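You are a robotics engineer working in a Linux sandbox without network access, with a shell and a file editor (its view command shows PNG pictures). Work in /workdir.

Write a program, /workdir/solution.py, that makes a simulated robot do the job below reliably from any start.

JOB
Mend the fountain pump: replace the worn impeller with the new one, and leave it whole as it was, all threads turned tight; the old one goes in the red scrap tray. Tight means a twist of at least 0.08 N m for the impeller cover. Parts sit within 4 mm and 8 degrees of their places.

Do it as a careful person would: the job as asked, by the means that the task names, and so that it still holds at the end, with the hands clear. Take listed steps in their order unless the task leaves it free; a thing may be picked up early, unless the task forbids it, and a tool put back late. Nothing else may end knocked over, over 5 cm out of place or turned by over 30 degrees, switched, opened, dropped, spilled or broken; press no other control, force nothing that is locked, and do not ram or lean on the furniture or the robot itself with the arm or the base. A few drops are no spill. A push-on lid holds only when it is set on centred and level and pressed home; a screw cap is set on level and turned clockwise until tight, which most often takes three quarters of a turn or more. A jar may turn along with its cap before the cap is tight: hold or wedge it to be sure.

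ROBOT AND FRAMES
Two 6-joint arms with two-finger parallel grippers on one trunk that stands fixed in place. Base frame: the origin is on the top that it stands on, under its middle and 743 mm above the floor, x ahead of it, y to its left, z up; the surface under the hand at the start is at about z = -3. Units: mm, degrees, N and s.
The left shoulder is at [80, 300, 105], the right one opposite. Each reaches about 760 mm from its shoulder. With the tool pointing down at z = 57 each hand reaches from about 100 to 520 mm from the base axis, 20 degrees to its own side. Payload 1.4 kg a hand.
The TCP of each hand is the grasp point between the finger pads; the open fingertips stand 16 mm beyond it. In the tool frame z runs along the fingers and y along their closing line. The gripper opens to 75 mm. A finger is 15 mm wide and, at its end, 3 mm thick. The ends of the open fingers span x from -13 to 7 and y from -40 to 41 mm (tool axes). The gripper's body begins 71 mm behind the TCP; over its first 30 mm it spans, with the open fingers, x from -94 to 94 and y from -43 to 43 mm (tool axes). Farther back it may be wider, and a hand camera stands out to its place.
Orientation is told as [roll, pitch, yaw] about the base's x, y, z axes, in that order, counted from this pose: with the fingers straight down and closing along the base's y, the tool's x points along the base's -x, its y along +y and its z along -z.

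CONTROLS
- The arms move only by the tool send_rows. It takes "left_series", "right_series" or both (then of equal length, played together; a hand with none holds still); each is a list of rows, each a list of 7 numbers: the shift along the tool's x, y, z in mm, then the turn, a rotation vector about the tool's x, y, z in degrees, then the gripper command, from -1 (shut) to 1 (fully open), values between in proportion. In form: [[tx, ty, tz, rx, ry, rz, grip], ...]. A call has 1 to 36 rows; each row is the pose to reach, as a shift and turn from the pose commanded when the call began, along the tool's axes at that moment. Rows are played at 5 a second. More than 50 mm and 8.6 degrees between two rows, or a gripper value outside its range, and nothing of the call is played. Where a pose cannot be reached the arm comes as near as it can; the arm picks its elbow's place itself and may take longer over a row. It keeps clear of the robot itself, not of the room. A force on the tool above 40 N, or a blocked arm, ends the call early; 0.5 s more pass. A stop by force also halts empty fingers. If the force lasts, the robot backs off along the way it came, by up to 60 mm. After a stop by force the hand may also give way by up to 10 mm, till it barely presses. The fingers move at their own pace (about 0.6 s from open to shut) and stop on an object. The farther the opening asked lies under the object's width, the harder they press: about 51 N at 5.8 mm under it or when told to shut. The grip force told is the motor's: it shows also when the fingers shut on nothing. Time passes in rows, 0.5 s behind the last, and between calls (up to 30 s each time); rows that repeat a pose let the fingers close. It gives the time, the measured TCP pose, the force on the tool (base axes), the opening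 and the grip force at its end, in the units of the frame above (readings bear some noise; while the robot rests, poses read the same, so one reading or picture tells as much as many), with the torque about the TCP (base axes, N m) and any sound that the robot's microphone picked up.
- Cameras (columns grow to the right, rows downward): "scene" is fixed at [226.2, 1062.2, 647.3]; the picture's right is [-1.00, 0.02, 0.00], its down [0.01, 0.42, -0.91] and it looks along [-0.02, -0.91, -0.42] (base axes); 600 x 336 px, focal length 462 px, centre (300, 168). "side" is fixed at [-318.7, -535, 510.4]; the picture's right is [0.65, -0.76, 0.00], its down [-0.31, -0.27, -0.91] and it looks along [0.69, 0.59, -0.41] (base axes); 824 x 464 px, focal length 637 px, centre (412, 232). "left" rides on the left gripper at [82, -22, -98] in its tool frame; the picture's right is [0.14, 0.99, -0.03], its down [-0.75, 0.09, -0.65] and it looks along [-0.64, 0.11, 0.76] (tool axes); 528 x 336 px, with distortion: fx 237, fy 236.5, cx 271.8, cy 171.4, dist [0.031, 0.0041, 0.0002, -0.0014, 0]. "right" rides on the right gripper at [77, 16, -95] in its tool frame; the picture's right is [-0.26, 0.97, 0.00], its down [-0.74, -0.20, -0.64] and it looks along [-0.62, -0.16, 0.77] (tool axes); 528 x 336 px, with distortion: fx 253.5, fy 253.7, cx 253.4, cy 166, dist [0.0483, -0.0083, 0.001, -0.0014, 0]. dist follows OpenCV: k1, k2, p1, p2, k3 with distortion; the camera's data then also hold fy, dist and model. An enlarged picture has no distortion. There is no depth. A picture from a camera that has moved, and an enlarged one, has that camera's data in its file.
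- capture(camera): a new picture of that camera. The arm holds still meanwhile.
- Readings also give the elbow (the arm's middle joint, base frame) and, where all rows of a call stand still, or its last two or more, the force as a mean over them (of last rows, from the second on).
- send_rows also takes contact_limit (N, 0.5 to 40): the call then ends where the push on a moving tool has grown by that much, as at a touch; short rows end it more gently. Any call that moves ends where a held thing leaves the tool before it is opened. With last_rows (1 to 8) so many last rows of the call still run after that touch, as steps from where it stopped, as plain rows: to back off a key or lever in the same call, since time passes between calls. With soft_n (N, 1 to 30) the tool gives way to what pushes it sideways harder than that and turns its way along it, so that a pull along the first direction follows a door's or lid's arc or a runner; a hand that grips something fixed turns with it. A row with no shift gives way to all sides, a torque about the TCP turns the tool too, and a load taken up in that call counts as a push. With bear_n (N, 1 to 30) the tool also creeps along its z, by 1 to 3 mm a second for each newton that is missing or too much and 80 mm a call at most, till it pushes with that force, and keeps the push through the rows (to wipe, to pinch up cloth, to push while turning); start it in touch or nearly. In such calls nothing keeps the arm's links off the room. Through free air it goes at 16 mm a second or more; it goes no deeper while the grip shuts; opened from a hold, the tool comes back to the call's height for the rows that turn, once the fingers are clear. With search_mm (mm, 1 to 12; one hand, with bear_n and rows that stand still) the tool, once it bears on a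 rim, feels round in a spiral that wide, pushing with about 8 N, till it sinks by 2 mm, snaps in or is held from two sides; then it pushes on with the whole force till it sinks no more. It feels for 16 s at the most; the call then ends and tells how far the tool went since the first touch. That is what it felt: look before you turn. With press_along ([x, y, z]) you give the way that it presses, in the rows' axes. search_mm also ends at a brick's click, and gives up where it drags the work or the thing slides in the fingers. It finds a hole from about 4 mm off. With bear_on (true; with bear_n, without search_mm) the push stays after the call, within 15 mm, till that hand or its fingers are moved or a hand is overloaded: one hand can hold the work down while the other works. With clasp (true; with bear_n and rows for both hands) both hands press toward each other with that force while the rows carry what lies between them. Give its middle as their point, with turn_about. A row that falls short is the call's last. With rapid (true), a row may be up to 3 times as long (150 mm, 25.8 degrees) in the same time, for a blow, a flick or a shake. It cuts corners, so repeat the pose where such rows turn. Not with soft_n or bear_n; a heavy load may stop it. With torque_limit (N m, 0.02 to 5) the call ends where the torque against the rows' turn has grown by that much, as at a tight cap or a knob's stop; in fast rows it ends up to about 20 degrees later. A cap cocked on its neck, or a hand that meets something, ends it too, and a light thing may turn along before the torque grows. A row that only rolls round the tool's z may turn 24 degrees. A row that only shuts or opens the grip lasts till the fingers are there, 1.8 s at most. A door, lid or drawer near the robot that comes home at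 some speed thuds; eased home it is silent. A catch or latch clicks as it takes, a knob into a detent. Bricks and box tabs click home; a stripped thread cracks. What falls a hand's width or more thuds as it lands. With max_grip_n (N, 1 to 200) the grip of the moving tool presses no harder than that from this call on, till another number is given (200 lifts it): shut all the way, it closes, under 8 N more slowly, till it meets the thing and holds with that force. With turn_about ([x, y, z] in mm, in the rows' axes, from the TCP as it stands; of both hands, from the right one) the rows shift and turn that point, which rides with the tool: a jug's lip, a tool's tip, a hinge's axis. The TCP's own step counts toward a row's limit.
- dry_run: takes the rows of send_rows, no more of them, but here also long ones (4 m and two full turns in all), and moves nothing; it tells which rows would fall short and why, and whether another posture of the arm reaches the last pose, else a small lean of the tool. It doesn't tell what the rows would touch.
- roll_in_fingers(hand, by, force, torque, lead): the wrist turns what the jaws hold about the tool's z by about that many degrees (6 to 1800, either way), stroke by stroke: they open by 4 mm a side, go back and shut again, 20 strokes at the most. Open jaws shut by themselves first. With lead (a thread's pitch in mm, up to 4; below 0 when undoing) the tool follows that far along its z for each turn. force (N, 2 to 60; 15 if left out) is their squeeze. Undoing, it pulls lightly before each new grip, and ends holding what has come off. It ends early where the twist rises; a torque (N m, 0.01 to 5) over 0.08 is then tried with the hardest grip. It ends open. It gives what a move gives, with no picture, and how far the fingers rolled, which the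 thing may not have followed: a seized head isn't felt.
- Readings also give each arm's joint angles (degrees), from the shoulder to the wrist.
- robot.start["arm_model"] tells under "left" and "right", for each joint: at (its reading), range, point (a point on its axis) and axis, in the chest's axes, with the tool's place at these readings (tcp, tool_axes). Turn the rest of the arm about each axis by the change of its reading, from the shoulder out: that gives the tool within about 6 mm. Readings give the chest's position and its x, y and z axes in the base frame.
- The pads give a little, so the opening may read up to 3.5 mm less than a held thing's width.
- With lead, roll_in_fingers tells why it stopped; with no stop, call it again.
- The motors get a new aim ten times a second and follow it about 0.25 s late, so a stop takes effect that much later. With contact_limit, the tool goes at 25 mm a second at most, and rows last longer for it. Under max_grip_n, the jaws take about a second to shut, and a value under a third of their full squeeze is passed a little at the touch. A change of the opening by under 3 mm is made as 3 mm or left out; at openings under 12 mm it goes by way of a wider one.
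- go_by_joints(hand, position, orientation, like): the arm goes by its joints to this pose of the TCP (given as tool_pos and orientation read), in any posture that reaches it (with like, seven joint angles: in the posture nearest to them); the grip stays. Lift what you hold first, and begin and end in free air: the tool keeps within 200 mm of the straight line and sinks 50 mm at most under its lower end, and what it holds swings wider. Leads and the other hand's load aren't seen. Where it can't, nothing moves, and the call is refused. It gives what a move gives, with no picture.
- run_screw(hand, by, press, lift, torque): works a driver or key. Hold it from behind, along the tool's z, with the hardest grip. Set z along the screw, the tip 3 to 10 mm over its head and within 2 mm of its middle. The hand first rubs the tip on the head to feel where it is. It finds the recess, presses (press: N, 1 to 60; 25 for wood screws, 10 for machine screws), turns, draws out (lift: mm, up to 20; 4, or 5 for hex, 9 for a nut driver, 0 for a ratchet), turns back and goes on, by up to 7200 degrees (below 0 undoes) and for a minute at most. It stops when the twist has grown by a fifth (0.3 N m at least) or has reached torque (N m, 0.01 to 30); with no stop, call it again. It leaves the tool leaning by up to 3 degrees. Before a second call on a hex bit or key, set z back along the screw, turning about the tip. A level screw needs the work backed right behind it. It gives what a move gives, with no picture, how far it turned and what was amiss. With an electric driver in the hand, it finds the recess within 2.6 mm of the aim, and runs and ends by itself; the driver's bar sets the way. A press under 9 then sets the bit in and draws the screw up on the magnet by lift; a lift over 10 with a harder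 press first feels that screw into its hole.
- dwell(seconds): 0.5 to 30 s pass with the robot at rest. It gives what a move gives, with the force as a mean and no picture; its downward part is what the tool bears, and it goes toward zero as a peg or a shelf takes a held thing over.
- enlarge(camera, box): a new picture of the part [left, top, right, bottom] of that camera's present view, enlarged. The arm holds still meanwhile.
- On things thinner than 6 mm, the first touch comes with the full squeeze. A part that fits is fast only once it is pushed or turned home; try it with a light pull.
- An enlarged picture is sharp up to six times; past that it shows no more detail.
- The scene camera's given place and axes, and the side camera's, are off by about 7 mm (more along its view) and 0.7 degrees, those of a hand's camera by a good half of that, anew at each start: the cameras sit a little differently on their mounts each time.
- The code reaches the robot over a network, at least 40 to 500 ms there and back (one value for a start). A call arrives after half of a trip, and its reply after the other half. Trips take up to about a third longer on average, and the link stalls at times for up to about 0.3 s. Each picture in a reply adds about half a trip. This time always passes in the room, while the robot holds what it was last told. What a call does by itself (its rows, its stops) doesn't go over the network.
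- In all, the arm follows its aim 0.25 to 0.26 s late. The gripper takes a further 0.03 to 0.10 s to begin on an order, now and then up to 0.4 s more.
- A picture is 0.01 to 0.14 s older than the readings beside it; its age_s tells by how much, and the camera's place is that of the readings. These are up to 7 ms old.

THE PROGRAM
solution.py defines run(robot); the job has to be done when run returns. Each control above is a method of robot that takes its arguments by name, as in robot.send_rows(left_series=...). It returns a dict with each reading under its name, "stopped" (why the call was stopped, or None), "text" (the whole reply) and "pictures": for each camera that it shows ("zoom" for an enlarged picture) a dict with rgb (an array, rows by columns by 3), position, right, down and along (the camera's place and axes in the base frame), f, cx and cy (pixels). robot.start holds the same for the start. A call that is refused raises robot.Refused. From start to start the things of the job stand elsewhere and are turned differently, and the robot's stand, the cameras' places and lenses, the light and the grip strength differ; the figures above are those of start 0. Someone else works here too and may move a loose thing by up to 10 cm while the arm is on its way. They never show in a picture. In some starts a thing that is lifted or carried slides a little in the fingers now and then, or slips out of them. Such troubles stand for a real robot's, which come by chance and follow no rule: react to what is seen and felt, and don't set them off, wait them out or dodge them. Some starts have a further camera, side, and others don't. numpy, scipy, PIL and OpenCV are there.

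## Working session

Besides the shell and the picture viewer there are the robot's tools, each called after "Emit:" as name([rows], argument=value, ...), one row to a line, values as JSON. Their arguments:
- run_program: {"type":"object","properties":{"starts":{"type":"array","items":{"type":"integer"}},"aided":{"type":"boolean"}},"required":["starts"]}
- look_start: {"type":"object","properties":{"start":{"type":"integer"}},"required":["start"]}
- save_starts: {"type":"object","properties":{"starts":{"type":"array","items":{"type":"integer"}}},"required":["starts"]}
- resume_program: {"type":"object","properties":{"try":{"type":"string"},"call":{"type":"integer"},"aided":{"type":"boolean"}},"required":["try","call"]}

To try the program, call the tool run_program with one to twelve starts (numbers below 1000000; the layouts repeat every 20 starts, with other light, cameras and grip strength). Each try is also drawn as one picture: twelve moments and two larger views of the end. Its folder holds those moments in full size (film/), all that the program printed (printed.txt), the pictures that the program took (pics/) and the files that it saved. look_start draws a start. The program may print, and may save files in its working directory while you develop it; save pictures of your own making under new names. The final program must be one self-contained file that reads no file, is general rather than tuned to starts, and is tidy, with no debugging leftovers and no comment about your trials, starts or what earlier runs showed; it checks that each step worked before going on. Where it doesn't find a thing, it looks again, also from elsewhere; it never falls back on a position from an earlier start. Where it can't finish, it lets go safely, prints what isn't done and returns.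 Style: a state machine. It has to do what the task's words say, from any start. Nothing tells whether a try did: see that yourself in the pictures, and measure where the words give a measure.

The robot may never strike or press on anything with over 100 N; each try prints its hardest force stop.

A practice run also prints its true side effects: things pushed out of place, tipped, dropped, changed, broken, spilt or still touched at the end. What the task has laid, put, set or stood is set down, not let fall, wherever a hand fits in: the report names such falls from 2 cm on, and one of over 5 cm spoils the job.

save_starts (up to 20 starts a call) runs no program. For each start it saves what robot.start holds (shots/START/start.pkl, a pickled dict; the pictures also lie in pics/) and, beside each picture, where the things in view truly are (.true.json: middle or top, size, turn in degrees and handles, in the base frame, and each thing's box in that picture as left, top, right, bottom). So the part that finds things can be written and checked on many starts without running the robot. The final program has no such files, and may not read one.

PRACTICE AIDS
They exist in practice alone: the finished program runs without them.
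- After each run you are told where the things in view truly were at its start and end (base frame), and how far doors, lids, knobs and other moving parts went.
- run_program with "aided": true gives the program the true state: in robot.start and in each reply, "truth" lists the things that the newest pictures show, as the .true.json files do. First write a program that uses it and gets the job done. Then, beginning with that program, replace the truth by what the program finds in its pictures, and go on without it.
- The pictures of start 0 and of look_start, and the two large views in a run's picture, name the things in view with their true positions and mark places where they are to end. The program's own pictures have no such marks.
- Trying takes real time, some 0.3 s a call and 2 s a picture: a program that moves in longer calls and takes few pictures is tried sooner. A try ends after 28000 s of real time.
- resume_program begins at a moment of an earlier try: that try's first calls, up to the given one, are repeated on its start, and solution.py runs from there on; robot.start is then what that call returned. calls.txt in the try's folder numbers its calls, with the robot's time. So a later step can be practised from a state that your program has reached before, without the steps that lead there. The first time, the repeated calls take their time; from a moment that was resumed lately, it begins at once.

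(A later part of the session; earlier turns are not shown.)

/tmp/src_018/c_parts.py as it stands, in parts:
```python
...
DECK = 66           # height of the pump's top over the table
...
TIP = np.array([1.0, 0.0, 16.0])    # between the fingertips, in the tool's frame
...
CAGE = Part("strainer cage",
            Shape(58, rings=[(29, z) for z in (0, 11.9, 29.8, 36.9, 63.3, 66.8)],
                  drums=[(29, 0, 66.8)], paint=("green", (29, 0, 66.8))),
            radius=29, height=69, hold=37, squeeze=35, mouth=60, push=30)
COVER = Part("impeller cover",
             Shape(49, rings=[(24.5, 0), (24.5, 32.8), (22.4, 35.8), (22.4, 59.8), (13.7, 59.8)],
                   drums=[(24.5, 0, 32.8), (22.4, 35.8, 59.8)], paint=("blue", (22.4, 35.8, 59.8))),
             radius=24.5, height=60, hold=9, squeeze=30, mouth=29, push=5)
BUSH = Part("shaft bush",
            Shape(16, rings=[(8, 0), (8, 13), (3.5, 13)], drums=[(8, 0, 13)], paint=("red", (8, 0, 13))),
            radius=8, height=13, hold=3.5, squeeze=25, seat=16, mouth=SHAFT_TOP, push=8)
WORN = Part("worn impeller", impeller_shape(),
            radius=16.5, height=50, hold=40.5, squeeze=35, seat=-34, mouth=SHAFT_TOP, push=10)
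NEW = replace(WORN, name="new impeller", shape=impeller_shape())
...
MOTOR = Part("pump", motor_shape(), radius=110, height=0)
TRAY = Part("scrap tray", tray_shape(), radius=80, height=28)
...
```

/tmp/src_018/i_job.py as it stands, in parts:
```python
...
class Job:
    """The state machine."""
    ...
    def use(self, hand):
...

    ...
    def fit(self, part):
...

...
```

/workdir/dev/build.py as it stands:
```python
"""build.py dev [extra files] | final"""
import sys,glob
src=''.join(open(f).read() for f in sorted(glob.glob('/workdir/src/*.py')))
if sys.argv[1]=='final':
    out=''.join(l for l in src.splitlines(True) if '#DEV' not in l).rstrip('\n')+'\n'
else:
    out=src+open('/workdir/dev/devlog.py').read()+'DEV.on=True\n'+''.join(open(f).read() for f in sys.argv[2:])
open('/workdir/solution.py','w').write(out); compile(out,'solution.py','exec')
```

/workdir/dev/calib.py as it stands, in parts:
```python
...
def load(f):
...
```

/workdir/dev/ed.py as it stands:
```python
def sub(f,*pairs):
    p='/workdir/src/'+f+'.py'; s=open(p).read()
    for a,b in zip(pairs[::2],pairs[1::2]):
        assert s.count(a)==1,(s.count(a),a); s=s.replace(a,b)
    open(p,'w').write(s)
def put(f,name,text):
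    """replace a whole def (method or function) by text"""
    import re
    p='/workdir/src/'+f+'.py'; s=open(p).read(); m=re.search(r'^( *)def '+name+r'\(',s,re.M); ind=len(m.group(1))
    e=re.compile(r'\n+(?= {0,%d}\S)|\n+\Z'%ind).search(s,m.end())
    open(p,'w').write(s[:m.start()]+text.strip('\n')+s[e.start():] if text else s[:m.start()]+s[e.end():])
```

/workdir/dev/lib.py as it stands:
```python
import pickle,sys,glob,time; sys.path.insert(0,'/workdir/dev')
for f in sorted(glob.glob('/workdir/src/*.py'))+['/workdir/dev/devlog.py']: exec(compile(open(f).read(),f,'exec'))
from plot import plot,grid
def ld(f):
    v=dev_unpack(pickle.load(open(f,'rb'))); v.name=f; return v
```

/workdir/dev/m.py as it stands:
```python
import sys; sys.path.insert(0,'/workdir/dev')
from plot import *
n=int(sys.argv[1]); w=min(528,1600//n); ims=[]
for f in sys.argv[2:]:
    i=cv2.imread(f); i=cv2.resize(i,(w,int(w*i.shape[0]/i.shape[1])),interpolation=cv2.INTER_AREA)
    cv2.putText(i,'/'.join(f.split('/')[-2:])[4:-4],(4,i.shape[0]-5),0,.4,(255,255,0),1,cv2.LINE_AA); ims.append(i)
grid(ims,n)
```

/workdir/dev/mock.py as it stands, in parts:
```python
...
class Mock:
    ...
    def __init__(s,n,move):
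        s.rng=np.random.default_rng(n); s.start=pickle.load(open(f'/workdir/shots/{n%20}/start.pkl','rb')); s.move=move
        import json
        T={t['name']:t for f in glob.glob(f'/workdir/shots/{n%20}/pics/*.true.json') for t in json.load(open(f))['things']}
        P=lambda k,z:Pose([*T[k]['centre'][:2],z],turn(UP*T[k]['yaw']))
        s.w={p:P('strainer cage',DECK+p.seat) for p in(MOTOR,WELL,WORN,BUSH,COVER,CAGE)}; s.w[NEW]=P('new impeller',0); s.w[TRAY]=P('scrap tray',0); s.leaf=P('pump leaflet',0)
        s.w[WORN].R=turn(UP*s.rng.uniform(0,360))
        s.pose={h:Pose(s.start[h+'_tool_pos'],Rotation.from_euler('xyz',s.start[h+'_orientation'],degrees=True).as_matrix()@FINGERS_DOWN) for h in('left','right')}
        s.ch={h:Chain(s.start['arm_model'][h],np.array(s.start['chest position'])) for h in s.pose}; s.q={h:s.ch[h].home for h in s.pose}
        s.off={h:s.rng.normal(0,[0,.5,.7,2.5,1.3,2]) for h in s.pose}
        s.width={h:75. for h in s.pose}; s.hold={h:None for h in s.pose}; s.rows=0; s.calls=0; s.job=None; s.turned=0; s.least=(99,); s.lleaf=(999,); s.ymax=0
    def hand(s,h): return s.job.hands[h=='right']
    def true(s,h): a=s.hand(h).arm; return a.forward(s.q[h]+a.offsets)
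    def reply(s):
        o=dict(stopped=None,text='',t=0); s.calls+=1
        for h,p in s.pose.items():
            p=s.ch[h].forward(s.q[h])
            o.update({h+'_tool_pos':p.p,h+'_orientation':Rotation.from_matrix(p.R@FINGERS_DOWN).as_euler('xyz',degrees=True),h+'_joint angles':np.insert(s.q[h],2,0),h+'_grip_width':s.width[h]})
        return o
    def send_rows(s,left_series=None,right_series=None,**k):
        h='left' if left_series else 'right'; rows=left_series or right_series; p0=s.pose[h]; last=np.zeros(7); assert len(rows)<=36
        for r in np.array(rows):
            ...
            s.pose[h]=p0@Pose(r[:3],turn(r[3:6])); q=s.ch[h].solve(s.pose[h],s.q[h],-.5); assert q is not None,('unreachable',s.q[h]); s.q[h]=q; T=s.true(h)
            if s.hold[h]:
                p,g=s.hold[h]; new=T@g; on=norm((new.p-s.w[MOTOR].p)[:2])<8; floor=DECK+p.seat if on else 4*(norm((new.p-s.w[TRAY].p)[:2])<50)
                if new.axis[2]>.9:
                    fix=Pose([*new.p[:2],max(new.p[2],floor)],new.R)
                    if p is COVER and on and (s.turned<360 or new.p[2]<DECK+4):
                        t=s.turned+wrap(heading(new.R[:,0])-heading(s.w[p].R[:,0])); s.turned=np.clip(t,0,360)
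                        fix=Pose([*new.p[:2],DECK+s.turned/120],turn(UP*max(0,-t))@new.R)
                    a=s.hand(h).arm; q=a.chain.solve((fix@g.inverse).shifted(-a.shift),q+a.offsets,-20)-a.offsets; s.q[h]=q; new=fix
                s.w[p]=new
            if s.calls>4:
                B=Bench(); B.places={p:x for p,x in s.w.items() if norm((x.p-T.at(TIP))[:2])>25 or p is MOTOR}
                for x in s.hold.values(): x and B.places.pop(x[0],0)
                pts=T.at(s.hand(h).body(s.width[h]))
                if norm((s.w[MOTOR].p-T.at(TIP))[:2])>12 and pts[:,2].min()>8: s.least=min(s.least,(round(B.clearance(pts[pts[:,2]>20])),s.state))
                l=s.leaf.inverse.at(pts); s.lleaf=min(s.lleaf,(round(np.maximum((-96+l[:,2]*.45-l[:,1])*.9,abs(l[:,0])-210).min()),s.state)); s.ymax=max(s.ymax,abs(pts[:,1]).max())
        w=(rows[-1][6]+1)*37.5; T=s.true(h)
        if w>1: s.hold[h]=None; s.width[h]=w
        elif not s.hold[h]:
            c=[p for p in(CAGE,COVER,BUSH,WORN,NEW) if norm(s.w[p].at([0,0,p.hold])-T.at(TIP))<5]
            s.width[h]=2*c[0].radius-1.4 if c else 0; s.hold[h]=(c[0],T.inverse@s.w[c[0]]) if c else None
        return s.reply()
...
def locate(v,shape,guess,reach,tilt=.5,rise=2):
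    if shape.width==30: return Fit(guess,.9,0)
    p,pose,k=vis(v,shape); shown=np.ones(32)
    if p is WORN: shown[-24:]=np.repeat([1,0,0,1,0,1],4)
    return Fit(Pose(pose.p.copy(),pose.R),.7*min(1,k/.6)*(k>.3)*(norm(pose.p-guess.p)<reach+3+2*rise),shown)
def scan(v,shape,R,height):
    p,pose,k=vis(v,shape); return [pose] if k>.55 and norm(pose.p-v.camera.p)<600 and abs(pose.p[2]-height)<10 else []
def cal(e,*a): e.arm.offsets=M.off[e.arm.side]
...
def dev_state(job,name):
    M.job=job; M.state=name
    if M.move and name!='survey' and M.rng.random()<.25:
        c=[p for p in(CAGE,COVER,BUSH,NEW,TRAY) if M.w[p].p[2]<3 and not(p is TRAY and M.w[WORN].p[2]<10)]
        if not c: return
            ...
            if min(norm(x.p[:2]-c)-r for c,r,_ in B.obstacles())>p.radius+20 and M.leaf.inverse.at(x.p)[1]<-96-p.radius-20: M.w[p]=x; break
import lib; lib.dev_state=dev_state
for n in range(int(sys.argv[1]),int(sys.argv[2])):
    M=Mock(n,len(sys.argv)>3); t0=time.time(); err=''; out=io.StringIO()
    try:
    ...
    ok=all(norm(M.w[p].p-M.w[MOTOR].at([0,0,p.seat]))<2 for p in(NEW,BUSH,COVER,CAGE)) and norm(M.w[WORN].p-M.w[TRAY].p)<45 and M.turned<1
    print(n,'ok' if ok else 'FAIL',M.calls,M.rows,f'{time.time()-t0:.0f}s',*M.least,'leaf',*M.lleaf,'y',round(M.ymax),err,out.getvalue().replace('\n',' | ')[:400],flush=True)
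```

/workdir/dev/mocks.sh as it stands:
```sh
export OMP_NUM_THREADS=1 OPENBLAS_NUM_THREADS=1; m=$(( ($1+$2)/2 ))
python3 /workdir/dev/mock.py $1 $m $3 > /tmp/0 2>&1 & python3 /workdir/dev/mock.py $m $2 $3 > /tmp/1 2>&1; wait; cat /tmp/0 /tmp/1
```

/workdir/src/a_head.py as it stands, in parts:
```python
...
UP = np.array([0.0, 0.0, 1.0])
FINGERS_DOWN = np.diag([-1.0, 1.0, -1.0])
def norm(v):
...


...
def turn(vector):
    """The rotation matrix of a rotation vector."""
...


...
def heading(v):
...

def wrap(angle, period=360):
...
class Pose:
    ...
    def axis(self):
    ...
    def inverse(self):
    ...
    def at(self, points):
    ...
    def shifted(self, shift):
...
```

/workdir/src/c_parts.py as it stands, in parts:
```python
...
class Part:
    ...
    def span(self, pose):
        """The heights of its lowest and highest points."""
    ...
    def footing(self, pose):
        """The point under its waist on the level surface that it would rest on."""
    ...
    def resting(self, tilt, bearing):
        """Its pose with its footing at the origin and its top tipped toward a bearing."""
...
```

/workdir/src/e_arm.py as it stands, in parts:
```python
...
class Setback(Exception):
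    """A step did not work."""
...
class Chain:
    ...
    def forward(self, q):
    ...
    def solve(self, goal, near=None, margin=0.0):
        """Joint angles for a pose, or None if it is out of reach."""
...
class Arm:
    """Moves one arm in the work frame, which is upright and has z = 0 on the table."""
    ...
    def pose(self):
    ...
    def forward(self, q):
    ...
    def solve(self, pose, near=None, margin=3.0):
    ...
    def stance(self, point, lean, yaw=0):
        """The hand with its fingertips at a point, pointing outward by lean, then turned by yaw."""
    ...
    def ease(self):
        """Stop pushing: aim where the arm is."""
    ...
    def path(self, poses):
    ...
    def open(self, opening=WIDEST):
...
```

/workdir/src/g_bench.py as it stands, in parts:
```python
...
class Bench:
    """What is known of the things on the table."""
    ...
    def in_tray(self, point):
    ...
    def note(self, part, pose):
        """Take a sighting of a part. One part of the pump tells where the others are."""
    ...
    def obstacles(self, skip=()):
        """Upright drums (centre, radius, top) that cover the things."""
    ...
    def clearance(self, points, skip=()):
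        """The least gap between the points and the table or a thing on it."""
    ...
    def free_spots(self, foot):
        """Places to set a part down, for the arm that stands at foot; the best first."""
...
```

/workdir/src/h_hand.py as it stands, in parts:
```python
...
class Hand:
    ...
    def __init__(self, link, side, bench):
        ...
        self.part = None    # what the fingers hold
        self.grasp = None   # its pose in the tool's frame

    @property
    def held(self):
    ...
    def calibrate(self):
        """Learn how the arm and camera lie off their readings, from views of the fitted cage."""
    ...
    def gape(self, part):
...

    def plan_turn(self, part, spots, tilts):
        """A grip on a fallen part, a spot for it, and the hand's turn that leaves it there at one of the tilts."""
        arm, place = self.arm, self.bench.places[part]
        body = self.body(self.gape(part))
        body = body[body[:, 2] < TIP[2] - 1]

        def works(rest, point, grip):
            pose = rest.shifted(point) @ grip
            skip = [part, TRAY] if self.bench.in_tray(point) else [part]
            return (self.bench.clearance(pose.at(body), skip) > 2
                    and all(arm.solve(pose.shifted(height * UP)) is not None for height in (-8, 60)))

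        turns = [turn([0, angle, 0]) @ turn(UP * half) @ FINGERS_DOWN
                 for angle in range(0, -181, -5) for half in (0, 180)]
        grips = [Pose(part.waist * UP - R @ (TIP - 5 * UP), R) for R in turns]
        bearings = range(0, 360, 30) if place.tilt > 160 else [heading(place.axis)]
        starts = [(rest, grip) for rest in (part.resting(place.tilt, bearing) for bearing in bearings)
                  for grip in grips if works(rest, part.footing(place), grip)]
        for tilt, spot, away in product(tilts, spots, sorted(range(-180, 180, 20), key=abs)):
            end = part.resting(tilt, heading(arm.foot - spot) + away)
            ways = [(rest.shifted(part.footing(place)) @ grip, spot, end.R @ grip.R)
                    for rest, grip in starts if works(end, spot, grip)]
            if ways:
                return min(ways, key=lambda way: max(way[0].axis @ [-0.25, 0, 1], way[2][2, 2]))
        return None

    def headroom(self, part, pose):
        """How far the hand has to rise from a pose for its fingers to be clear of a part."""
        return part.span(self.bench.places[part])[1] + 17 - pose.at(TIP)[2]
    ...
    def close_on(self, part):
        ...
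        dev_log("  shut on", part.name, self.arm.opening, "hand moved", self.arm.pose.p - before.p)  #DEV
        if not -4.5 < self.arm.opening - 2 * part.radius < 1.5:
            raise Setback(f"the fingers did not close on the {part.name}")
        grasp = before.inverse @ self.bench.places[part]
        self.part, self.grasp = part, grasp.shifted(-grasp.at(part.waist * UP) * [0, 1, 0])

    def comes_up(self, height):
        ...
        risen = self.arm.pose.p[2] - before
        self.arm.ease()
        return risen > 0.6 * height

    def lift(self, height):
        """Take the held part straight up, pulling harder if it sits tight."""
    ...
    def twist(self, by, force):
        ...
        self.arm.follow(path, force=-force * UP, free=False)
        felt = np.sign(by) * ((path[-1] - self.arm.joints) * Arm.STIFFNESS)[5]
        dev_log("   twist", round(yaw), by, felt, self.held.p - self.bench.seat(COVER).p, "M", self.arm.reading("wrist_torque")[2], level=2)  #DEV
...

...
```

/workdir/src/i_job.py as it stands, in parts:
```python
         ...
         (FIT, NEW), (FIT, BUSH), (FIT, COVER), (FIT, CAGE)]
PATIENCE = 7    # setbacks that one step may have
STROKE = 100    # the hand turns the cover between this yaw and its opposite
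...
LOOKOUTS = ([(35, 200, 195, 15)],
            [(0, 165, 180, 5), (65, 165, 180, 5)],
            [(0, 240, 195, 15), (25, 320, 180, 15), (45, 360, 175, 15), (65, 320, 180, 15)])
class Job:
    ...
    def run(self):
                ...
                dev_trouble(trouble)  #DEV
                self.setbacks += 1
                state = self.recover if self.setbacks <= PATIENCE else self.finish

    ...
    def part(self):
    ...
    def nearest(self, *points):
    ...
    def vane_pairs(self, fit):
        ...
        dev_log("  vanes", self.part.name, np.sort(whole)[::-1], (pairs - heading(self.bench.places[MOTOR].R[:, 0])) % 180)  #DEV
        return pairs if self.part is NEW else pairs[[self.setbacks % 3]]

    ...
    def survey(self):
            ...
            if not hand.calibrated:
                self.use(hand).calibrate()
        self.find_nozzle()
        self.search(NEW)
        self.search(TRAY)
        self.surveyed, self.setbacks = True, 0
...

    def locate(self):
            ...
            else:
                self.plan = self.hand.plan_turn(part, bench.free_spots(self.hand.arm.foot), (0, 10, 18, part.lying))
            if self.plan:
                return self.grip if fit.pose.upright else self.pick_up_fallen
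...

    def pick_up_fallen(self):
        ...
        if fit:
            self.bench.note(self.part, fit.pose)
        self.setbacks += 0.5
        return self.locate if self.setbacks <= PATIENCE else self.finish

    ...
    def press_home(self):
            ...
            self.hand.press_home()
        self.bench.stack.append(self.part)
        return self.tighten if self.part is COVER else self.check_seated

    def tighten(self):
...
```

```bash
cd /workdir && PYTHONPATH=dev python3 - <<'E'
from ed import *
sub('h_hand','''        felt = np.sign(by) * ((path[-1] - self.arm.joints) * Arm.STIFFNESS)[5]''','''        felt = (np.sign(path[-1] - path[0]) * (path[-1] - self.arm.joints) * Arm.STIFFNESS)[5]''',
'''        arm.ease()
        self.part = None
        arm.open()''','''        arm.ease()
        self.bench.places[COVER] = Pose(self.held.p)
        self.part = None
        arm.open()''',
'''        if not -4.5 < self.arm.opening - 2 * part.radius < 1.5:
''','''        if not -4.5 < self.arm.opening - 2 * part.radius < 1.5:
            self.fumbles += 1
''','''        grasp = before.inverse @ self.bench.places[part]
''','''        self.fumbles = 0
        grasp = before.inverse @ self.bench.places[part]
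''','''        self.grasp = None   # its pose in the tool's frame
''','''        self.grasp = None   # its pose in the tool's frame
        self.fumbles = 0    # grips in a row that have failed
''')
sub('i_job','pairs[[self.setbacks % 3]]','pairs[[self.hand.fumbles % 3]]','self.setbacks += 0.5','self.setbacks += 1','PATIENCE = 7 ','PATIENCE = 10',
'''        self.bench.stack.append(self.part)
        return self.tighten''','''        return self.tighten''','''        self.bench.note(self.part, fit.pose)
        return self.advance''','''        self.bench.stack.append(self.part)
        self.bench.note(self.part, fit.pose)
        return self.advance''',
'''                self.use(hand).calibrate()
''','''                self.use(hand).calibrate()
            if not hand.calibrated and self.setbacks < 2:
                raise Setback(f"the {hand.arm.side} hand's views of the pump do not agree")
''')
s=open('dev/mock.py').read()
a=s.index("            if s.hold[h]:\n"); b=s.index("            if s.calls>4:")
s=s[:a]+'''            if s.hold[h]:
                p,g=s.hold[h]; new=T@g; on=norm((new.p-s.w[MOTOR].p)[:2])<8; floor=DECK+p.seat if on else s.floor(p.footing(new))
                fix=new.shifted(UP*max(0,floor-p.span(new)[0]))
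                if p is COVER and on and (s.turned<360 or new.p[2]<DECK+4):
                    t=s.turned+wrap(heading(new.R[:,0])-heading(s.w[p].R[:,0])); s.turned=np.clip(t,0,360)
                    fix=Pose([*new.p[:2],DECK+s.turned/120],turn(UP*max(0,-t))@new.R) if s.turned<360 or new.p[2]<DECK+3 else fix
                if p is CAGE and on and new.p[2]<DECK-1 and len(s.job.steps)==1: s.text='heard: snap'
                a=s.hand(h).arm; q=a.chain.solve((fix@g.inverse).shifted(-a.shift),q+a.offsets,-20)-a.offsets; s.q[h]=q; s.w[p]=new=fix
                if 'drop' in s.move and not on and p.span(new)[0]>15 and s.rng.random()<.004 and len(s.drops)<2:
                    for k in range(99):
                        x=p.resting(s.rng.choice([0,p.lying,p.lying,p.lying,180*(p is not BUSH)]),s.rng.uniform(0,360)).shifted(new.p*[1,1,0]+turn(UP*s.rng.uniform(0,360))[0]*s.rng.uniform(0,90)); B=Bench(); B.places={o:y for o,y in s.w.items() if o is not p}
                        if min(norm(x.at([0,0,p.height/2])[:2]-c)-r for c,r,_ in B.obstacles())>p.radius+12 and s.leaf.inverse.at(x.p)[1]<-96-p.radius-10: break
                    s.w[p]=x; s.hold[h]=None; s.width[h]=0; s.drops.append(f'{p.name[-5:]} {x.p.round()} {x.tilt:.0f} {heading(x.axis):.0f}'); s.pose[h]=s.ch[h].forward(s.q[h]); return dict(s.reply(),stopped='slip')
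'''+s[b:]
s=s.replace("    def hand(s,h)","    def floor(s,p): return 4*(norm((p-s.w[TRAY].p)[:2])<50)\n    def hand(s,h)").replace("s.ymax=0","s.ymax=0; s.drops=[]; s.text=''; s.turns=0").replace("text='',t=0); s.calls+=1","text=s.text,t=0); s.calls+=1; s.text=''")
s=s.replace("        if w>1: s.hold[h]=None; s.width[h]=w","""        if w>1:
            if s.hold[h]:
                p=s.hold[h][0]; x=s.w[p]
                if x.tilt>3: s.w[p]=p.resting(0 if x.tilt<25 else p.lying if x.tilt<150 else 180,heading(x.axis)).shifted(p.footing(x)-(x.axis*[1,1,0]*p.waist if x.tilt<25 else 0))
            s.hold[h]=None; s.width[h]=w""")
s=s.replace("if norm(s.w[p].at([0,0,p.hold])-T.at(TIP))<5]","if norm(s.w[p].at([0,0,p.hold if s.w[p].upright else p.waist])-T.at(TIP))<7]")
s=s.replace("def scan(v,shape,R,height):","def scan(v,shape,att,tiles):").replace("and abs(pose.p[2]-height)<10","and norm((tiles-pose.p)[:,:2]).min()<70").replace("if M.move and name!='survey' and M.rng.random()<.25:","M.turns+=name=='pick_up_fallen'\n    if 'move' in M.move and name=='locate' and M.rng.random()<.25:").replace("Mock(n,len(sys.argv)>3)","Mock(n,' '.join(sys.argv[3:]))")
s=s.replace("err,out.getvalue().replace('\\n',' | ')[:400]","err,M.drops,M.turns,' | '.join(dict.fromkeys(l[-75:] for l in out.getvalue().split('\\n') if l and 'slip' not in l and 'mended' not in l and 'Not done' not in l))[:300]")
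s=s.replace("import lib; lib.dev_state=dev_state","import lib; lib.dev_state=dev_state; lib.dev_log=lambda *a,**k:0")
open('dev/mock.py','w').write(s)
E
time sh dev/mocks.sh 0 4 | cut -c1-300; time sh dev/mocks.sh 0 20 drop | cut -c1-330
```

```text
0 ok 468 2073 14s 1 put_aside leaf 77 put_aside y 418  [] 0 scrap: the left hand cannot reach [ 263. -241.   91.]
1 ok 444 1978 12s 12 grip leaf 52 grip y 459  [] 0 
2 ok 428 1875 12s 10 grip leaf 53 tighten y 419  [] 0 
3 ok 428 1871 11s 9 grip leaf 74 tighten y 431  [] 0 
0 ok 491 2144 15s -4 grip leaf 77 put_aside y 418  [' bush [164. -26.   0.] 0 0'] 0 scrap: the left hand cannot reach [ 263. -241.   91.]
1 ok 444 1978 12s 12 grip leaf 52 grip y 459  [] 0 
2 FAIL 311 1991 349s 12 put_aside leaf 55 unscrew y 419  ['eller [308. 188.  50.] 180 168'] 0 locate: neither hand can get at the new impeller
3 FAIL 342 1962 23s 11 put_aside leaf 76 grip y 431  [' cage [222. 163.   0.] 0 0', 'eller [222. 101.  11.] 81 -119'] 0 locate: neither hand can get at the new impeller
4 FAIL 491 3100 16s 15 survey leaf 107 survey y 402  [] 0 survey: the new impeller is nowhere to be seen
5 ok 566 2344 22s 6 pick_up_fallen leaf 91 grip y 421  [' cage [171.  54.   0.] 0 0', 'cover [242. 306.  24.] 90 151'] 3 
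6 FAIL 622 4128 20s 13 survey leaf 25 survey y 402  [] 0 survey: the scrap tray is nowhere to be seen
7 ok 484 2114 21s 7 pick_up_fallen leaf 116 pick_up_fallen y 467  [' cage [269. 258.  29.] 90 56'] 1 
8 ok 443 2005 13s 15 survey leaf 80 locate y 502  [] 0 
9 ok 426 1919 16s 9 grip leaf 126 tighten y 505  [] 0 
10 ok 428 1928 12s 1 grip leaf 92 locate y 490  [] 0 
11 ok 433 1877 11s 9 scrap leaf 105 scrap y 402  [] 0 
12 FAIL 431 1892 38s 5 pick_up_fallen leaf 75 grip y 402  [' bush [216.  26.   8.] 90 15', ' bush [207.  86.   8.] 90 -12'] 10 pick_up_fallen: the shaft bush is no longer where it was
13 FAIL 320 2185 23s 13 grip leaf 114 unscrew y 471  ['cover [320. 350.  24.] 90 144', ' bush [100.  78.   8.] 90 -111'] 1 locate: neither hand can get at the shaft bush
14 ok 495 2178 16s 7 pick_up_fallen leaf 100 tighten y 502  [' cage [267. 193.  29.] 90 133'] 1 
15 ok 443 1968 12s 13 survey leaf 141 grip y 419  [] 0 
16 ok 457 2096 13s 1 put_aside leaf 61 grip y 447  [] 0 
17 FAIL 322 2087 182s 10 put_aside leaf 41 put_aside y 431  ['eller [143.  77.  50.] 180 -10'] 0 locate: neither hand can get at the new impeller
18 ok 422 1855 14s 14 survey leaf 127 tighten y 455  [] 0 
19 ok 443 2027 11s 14 survey leaf 17 put_aside y 461  [] 0 
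real	0m26.142s
user	0m48.993s
sys	0m0.148s

real	8m26.691s
user	13m55.852s
sys	0m0.566s
```

```bash
cd /workdir && python3 dev/m.py 4 runs/017_start0/f159*worn.jpg runs/017_start8/f18[25]*worn.jpg $(ls runs/017_start16/f*worn.jpg | head -1); grep vanes runs/017_start16/log.txt | head -1; cat > /tmp/k.py <<'E'
import sys; sys.path.insert(0,'/workdir/dev')
from lib import *
class R: start=pickle.load(open('/workdir/shots/4/start.pkl','rb'))
j=Job(R); h=j.hands[0]; a=h.arm; print(a.chain.limits.T)
for r,z,l in [(165,180,5),(165,150,0),(140,150,0),(140,130,-5),(165,130,-8),(120,150,5),(200,195,15)]:
    q=a.chain.solve(a.stance(a.foot+[r,0,z],l),margin=-30); print(r,z,l,q)
print('tip at z=10: lean direction (yaw) vs lean -> feasibility at r=200,300,400')
for lean in (-45,-30,-15,0,15,30,45):
    print('%4d'%lean,' '.join(''.join('#' if all(a.solve(a.stance(a.foot+[r,0,z],lean,yaw)) is not None for z in(10,70)) else '+' if a.solve(a.stance(a.foot+[r,0,25],lean,yaw)) is not None else '.' for yaw in range(0,181,10)) for r in(200,300,400,480)))
E
python3 /tmp/k.py
```

```text
  172   vanes [[0.0, 0.0, 0.1, 0.1], [0.3, 0.1, 0.7, 0.6], [0.7, 0.6, 0.8, 0.0], [0.0, 0.2, 0.1, 0.4], [0.8, 0.9, 0.9, 0.3], [0.8, 0.1, 0.5, 0.8]]
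[[-148.  -88.    2.  -88.    2. -118.]
 [ 173.  118.  175.   88.  178.  118.]]
165 180 5 [  0.   -15.76 100.98  89.78  90.     0.  ]
165 150 0 [  0.   -12.79 106.53  86.26  90.     0.  ]
140 150 0 [  0.01 -18.14 110.37  87.78  90.     0.01]
140 130 -5 [  0.   -14.1  113.23  85.88  90.     0.  ]
165 130 -8 [  0.    -5.84 107.34  86.5   90.     0.  ]
120 150 5 [  0.01 -27.06 114.91  87.16  90.     0.01]
200 195 15 [  0.   -16.73  98.02  83.71  90.     0.  ]
tip at z=10: lean direction (yaw) vs lean -> feasibility at r=200,300,400
 -45 .....++#########... .......+######..... .........#####..... ..........###......
 -30 ++++###########.... .....++#######..... ........+####...... ..........###......
 -15 ##############..... ++############..... ......++#####...... .........+###......
   0 #############...... #############...... #############...... ........++++.......
  15 ############....... ############....... ############....... #######++++........
  30 ##########......... ###########........ ##########+........ ########+..........
  45 #########.......... ##########......... #########+......... ########+..........
```

View /workdir/pics/m.png

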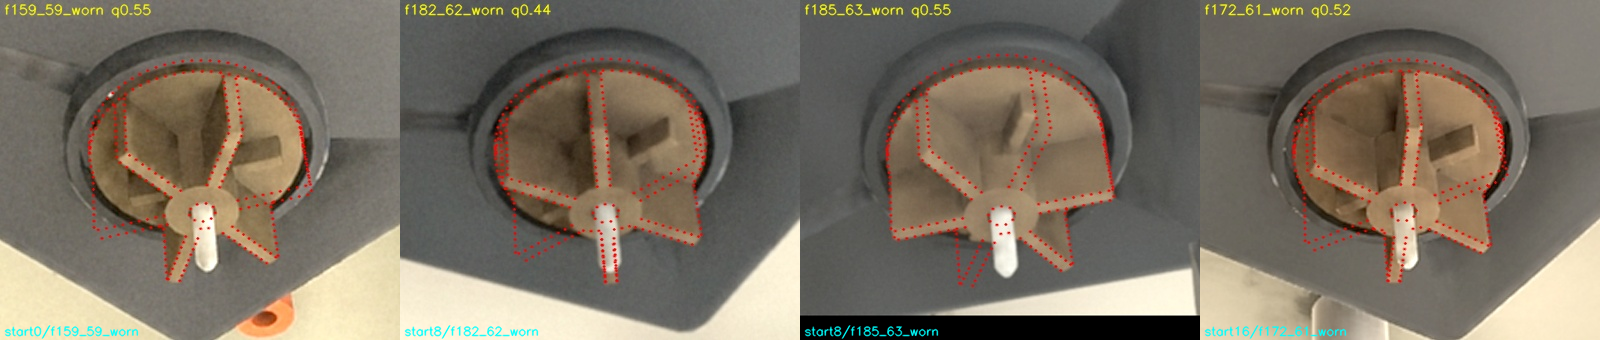

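```bash
cd /workdir && sed -i 's/np.repeat(\[1,0,0,1,0,1\],4)/np.repeat([0,1,1,0,1,1],4)/' dev/mock.py && PYTHONPATH=dev python3 - <<'E'
from ed import *
sub('i_job','[(0, 165, 180, 5), (65, 165, 180, 5)]','[(0, 150, 135, 3), (65, 150, 135, 3)]',
'''        return pairs if self.part is NEW else pairs[[self.hand.fumbles % 3]]''','''        if self.hand.fumbles:
            return pairs[[(self.hand.fumbles - 1) % 3]]
        return pairs if self.part is NEW else pairs[:2]''',
'''                self.plan = self.hand.plan_turn(part, bench.free_spots(self.hand.arm.foot), (0, 10, 18, part.lying))
''','''                tilts = (0, 10, 18, part.lying, part.lying + 15, part.lying + 30)
                self.plan = self.hand.plan_turn(part, bench.free_spots(self.hand.arm.foot), tilts)
''')
put('h_hand','plan_turn','''
    def plan_turn(self, part, spots, tilts):
        """A grip on a fallen part, a spot for it, and the hand's turn that leaves it there at one of the tilts."""
        arm, place = self.arm, self.bench.places[part]
        body = self.body(self.gape(part))
        body = body[body[:, 2] < TIP[2] - 1]

        def works(pose):
            skip = [part, TRAY] if self.bench.in_tray(pose.at(TIP) * [1, 1, 0]) else [part]
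            return (pose.tilt > 125 and self.bench.clearance(pose.at(body), skip) > 2
                    and all(arm.solve(pose.shifted(height * UP)) is not None for height in (60, -8)))

        turns = [turn([0, angle, 0]) @ turn(UP * half) @ FINGERS_DOWN
                 for angle in range(0, -181, -5) for half in (0, 180)]
        bearings = range(0, 360, 30) if place.tilt > 160 else [heading(place.axis)]
        rests = [part.resting(place.tilt, bearing).shifted(part.footing(place)) for bearing in bearings]
        starts = []
        for grip in (Pose(part.waist * UP - R @ (TIP - 5 * UP), R) for R in turns):
            poses = sorted((rest @ grip for rest in rests), key=lambda pose: -pose.axis[0])
            starts += [(pose, grip) for pose in filter(works, poses)][:1]
        for tilt, spot, away in product(tilts, spots, sorted(range(-180, 180, 15), key=abs)):
            end = part.resting(tilt, heading(arm.foot - spot) + away).shifted(spot)
            ways = [(pose, end @ grip) for pose, grip in starts if works(end @ grip)]
            if ways:
                first, last = max(ways, key=lambda way: min(pose.tilt for pose in way))
                return first, spot, last.R
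        return None
''')
E
cat > dev/t_turn.py <<'E'
from lib import *
import json,collections
rng=np.random.default_rng(int(sys.argv[1])); C=collections.Counter(); t0=time.time()
for it in range(int(sys.argv[2])):
    n=rng.integers(20)
    class R: start=pickle.load(open(f'/workdir/shots/{n}/start.pkl','rb'))
    j=Job(R); B=j.bench; T={t['name']:t for f in glob.glob(f'/workdir/shots/{n}/pics/*.true.json') for t in json.load(open(f))['things']}
    P=lambda k,z:Pose([*T[k]['centre'][:2],z],turn(UP*T[k]['yaw'])); p=[CAGE,COVER,BUSH,WORN,NEW][it%5]
    B.stack=B.stack[:B.stack.index(WORN if p is NEW else p)]; B.note(MOTOR,P('strainer cage',DECK)); B.note(TRAY,P('scrap tray',0)); leaf=P('pump leaflet',0)
    if p is not NEW: B.note(NEW,P('new impeller',0))
    for o in (CAGE,COVER,BUSH):
        if o is not p and o not in B.stack: B.note(o,Pose(next(s for h in j.nearest(B.places[MOTOR].p) for s in B.free_spots(h.arm.foot))))
    while 1:
        x=p.resting(180 if rng.random()<.15 and p is not BUSH else p.lying,rng.uniform(0,360)).shifted(B.places[MOTOR].p*[1,1,0]+turn(UP*rng.uniform(0,360))[0]*rng.uniform(0,190)); m=x.at([0,0,p.height/2])
        room=min(norm(x.at([0,0,z*p.height])[:2]-c)-r for c,r,_ in B.obstacles() for z in(.2,.8))-p.radius
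        if room>0 and leaf.inverse.at(m)[1]<-96-p.radius: break
    B.note(p,x); res='none'
    for h in j.nearest(x.p):
        pl=h.plan_turn(p,[B.places[TRAY].at(4*UP)],[x.tilt]) if p is WORN else h.plan_turn(p,B.free_spots(h.arm.foot),(0,10,18,p.lying,p.lying+15,p.lying+30))
        if pl: res=round(Pose(x.p,pl[2]@pl[0].R.T@x.R).tilt); break
    C[p.name[-9:],round(x.tilt),res]+=1
    if res=='none': print(n,p.name,m.round(),round(x.tilt),round(heading(x.axis)),'room',round(room))
print(sorted(C.items(),key=str),time.time()-t0)
E
OMP_NUM_THREADS=1 python3 dev/t_turn.py 0 100
```

```text
12 impeller cover [298. 240.  25.] 90 -142 room 7
18 worn impeller [265. 254.  15.] 81 -127 room 3
7 impeller cover [365.  25.  25.] 90 71 room 10
6 shaft bush [147. -26.   8.] 90 -16 room 23
18 worn impeller [161. 164.  15.] 81 -18 room 35
12 new impeller [349. 223.  15.] 81 -169 room 18
17 worn impeller [165.  91.  15.] 81 96 room 16
5 shaft bush [230.   1.   8.] 90 -15 room 21
19 shaft bush [ 312. -148.    8.] 90 89 room 13
14 worn impeller [411. 100.  15.] 81 32 room 21
16 worn impeller [ 80. -73.  15.] 81 -31 room 19
2 new impeller [246.  75.  15.] 81 27 room 9
11 new impeller [380.  42.  15.] 81 -91 room 7
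16 strainer cage [ 279. -200.   29.] 90 -170 room 2
1 new impeller [219.  -8.  15.] 81 -140 room 3
11 impeller cover [388. 117.  25.] 90 89 room 5
4 worn impeller [265. 159.  15.] 81 117 room 6
15 new impeller [215. -35.  15.] 81 72 room 21
19 shaft bush [244. 113.   8.] 90 63 room 8
12 new impeller [247.  87.  15.] 81 76 room 4
13 worn impeller [284. 151.  15.] 81 -33 room 13
9 new impeller [218. 282.  15.] 81 1 room 32
15 new impeller [151.  35.  15.] 81 -174 room 13
16 strainer cage [ 94. -32.  29.] 90 105 room 2
9 impeller cover [238.  27.  24.] 90 -28 room 4
5 new impeller [226. 113.  15.] 81 -106 room 16
[((' impeller', 180, 96), 1), ((' impeller', 81, 'none'), 16), ((' impeller', 81, 0), 2), ((' impeller', 81, 10), 1), ((' impeller', 81, 18), 1), ((' impeller', 81, 81), 19), (('haft bush', 90, 'none'), 4), (('haft bush', 90, 10), 6), (('haft bush', 90, 18), 1), (('haft bush', 90, 90), 9), (('iner cage', 180, 90), 3), (('iner cage', 90, 'none'), 2), (('iner cage', 90, 0), 3), (('iner cage', 90, 10), 2), (('iner cage', 90, 18), 2), (('iner cage', 90, 90), 8), (('ler cover', 180, 90), 2), (('ler cover', 90, 'none'), 4), (('ler cover', 90, 0), 3), (('ler cover', 90, 18), 2), (('ler cover', 90, 90), 9)] 44.01248502731323
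```

```bash
cd /workdir && python3 dev/build.py dev && (sh dev/mocks.sh 0 8 | cut -c1-200)
```

```text
0 ok 426 1830 12s 12 survey leaf 77 put_aside y 418  [] 0 
1 ok 444 1976 13s 12 grip leaf 52 grip y 457  [] 0 
2 FAIL 326 1357 10s 12 put_aside leaf 55 unscrew y 419  [] 0 lift: the right hand cannot reach [335.  88. 163.]
3 ok 427 1815 11s 9 grip leaf 74 tighten y 431  [] 0 
4 ok 443 1941 13s 9 grip leaf 101 locate y 441  [] 0 
5 ok 427 1828 12s 9 grip leaf 91 grip y 407  [] 0 
6 ok 448 2039 12s 13 survey leaf 38 put_aside y 430  [] 0 
7 ok 424 1817 13s 9 grip leaf 122 scrap y 467  [] 0 
```

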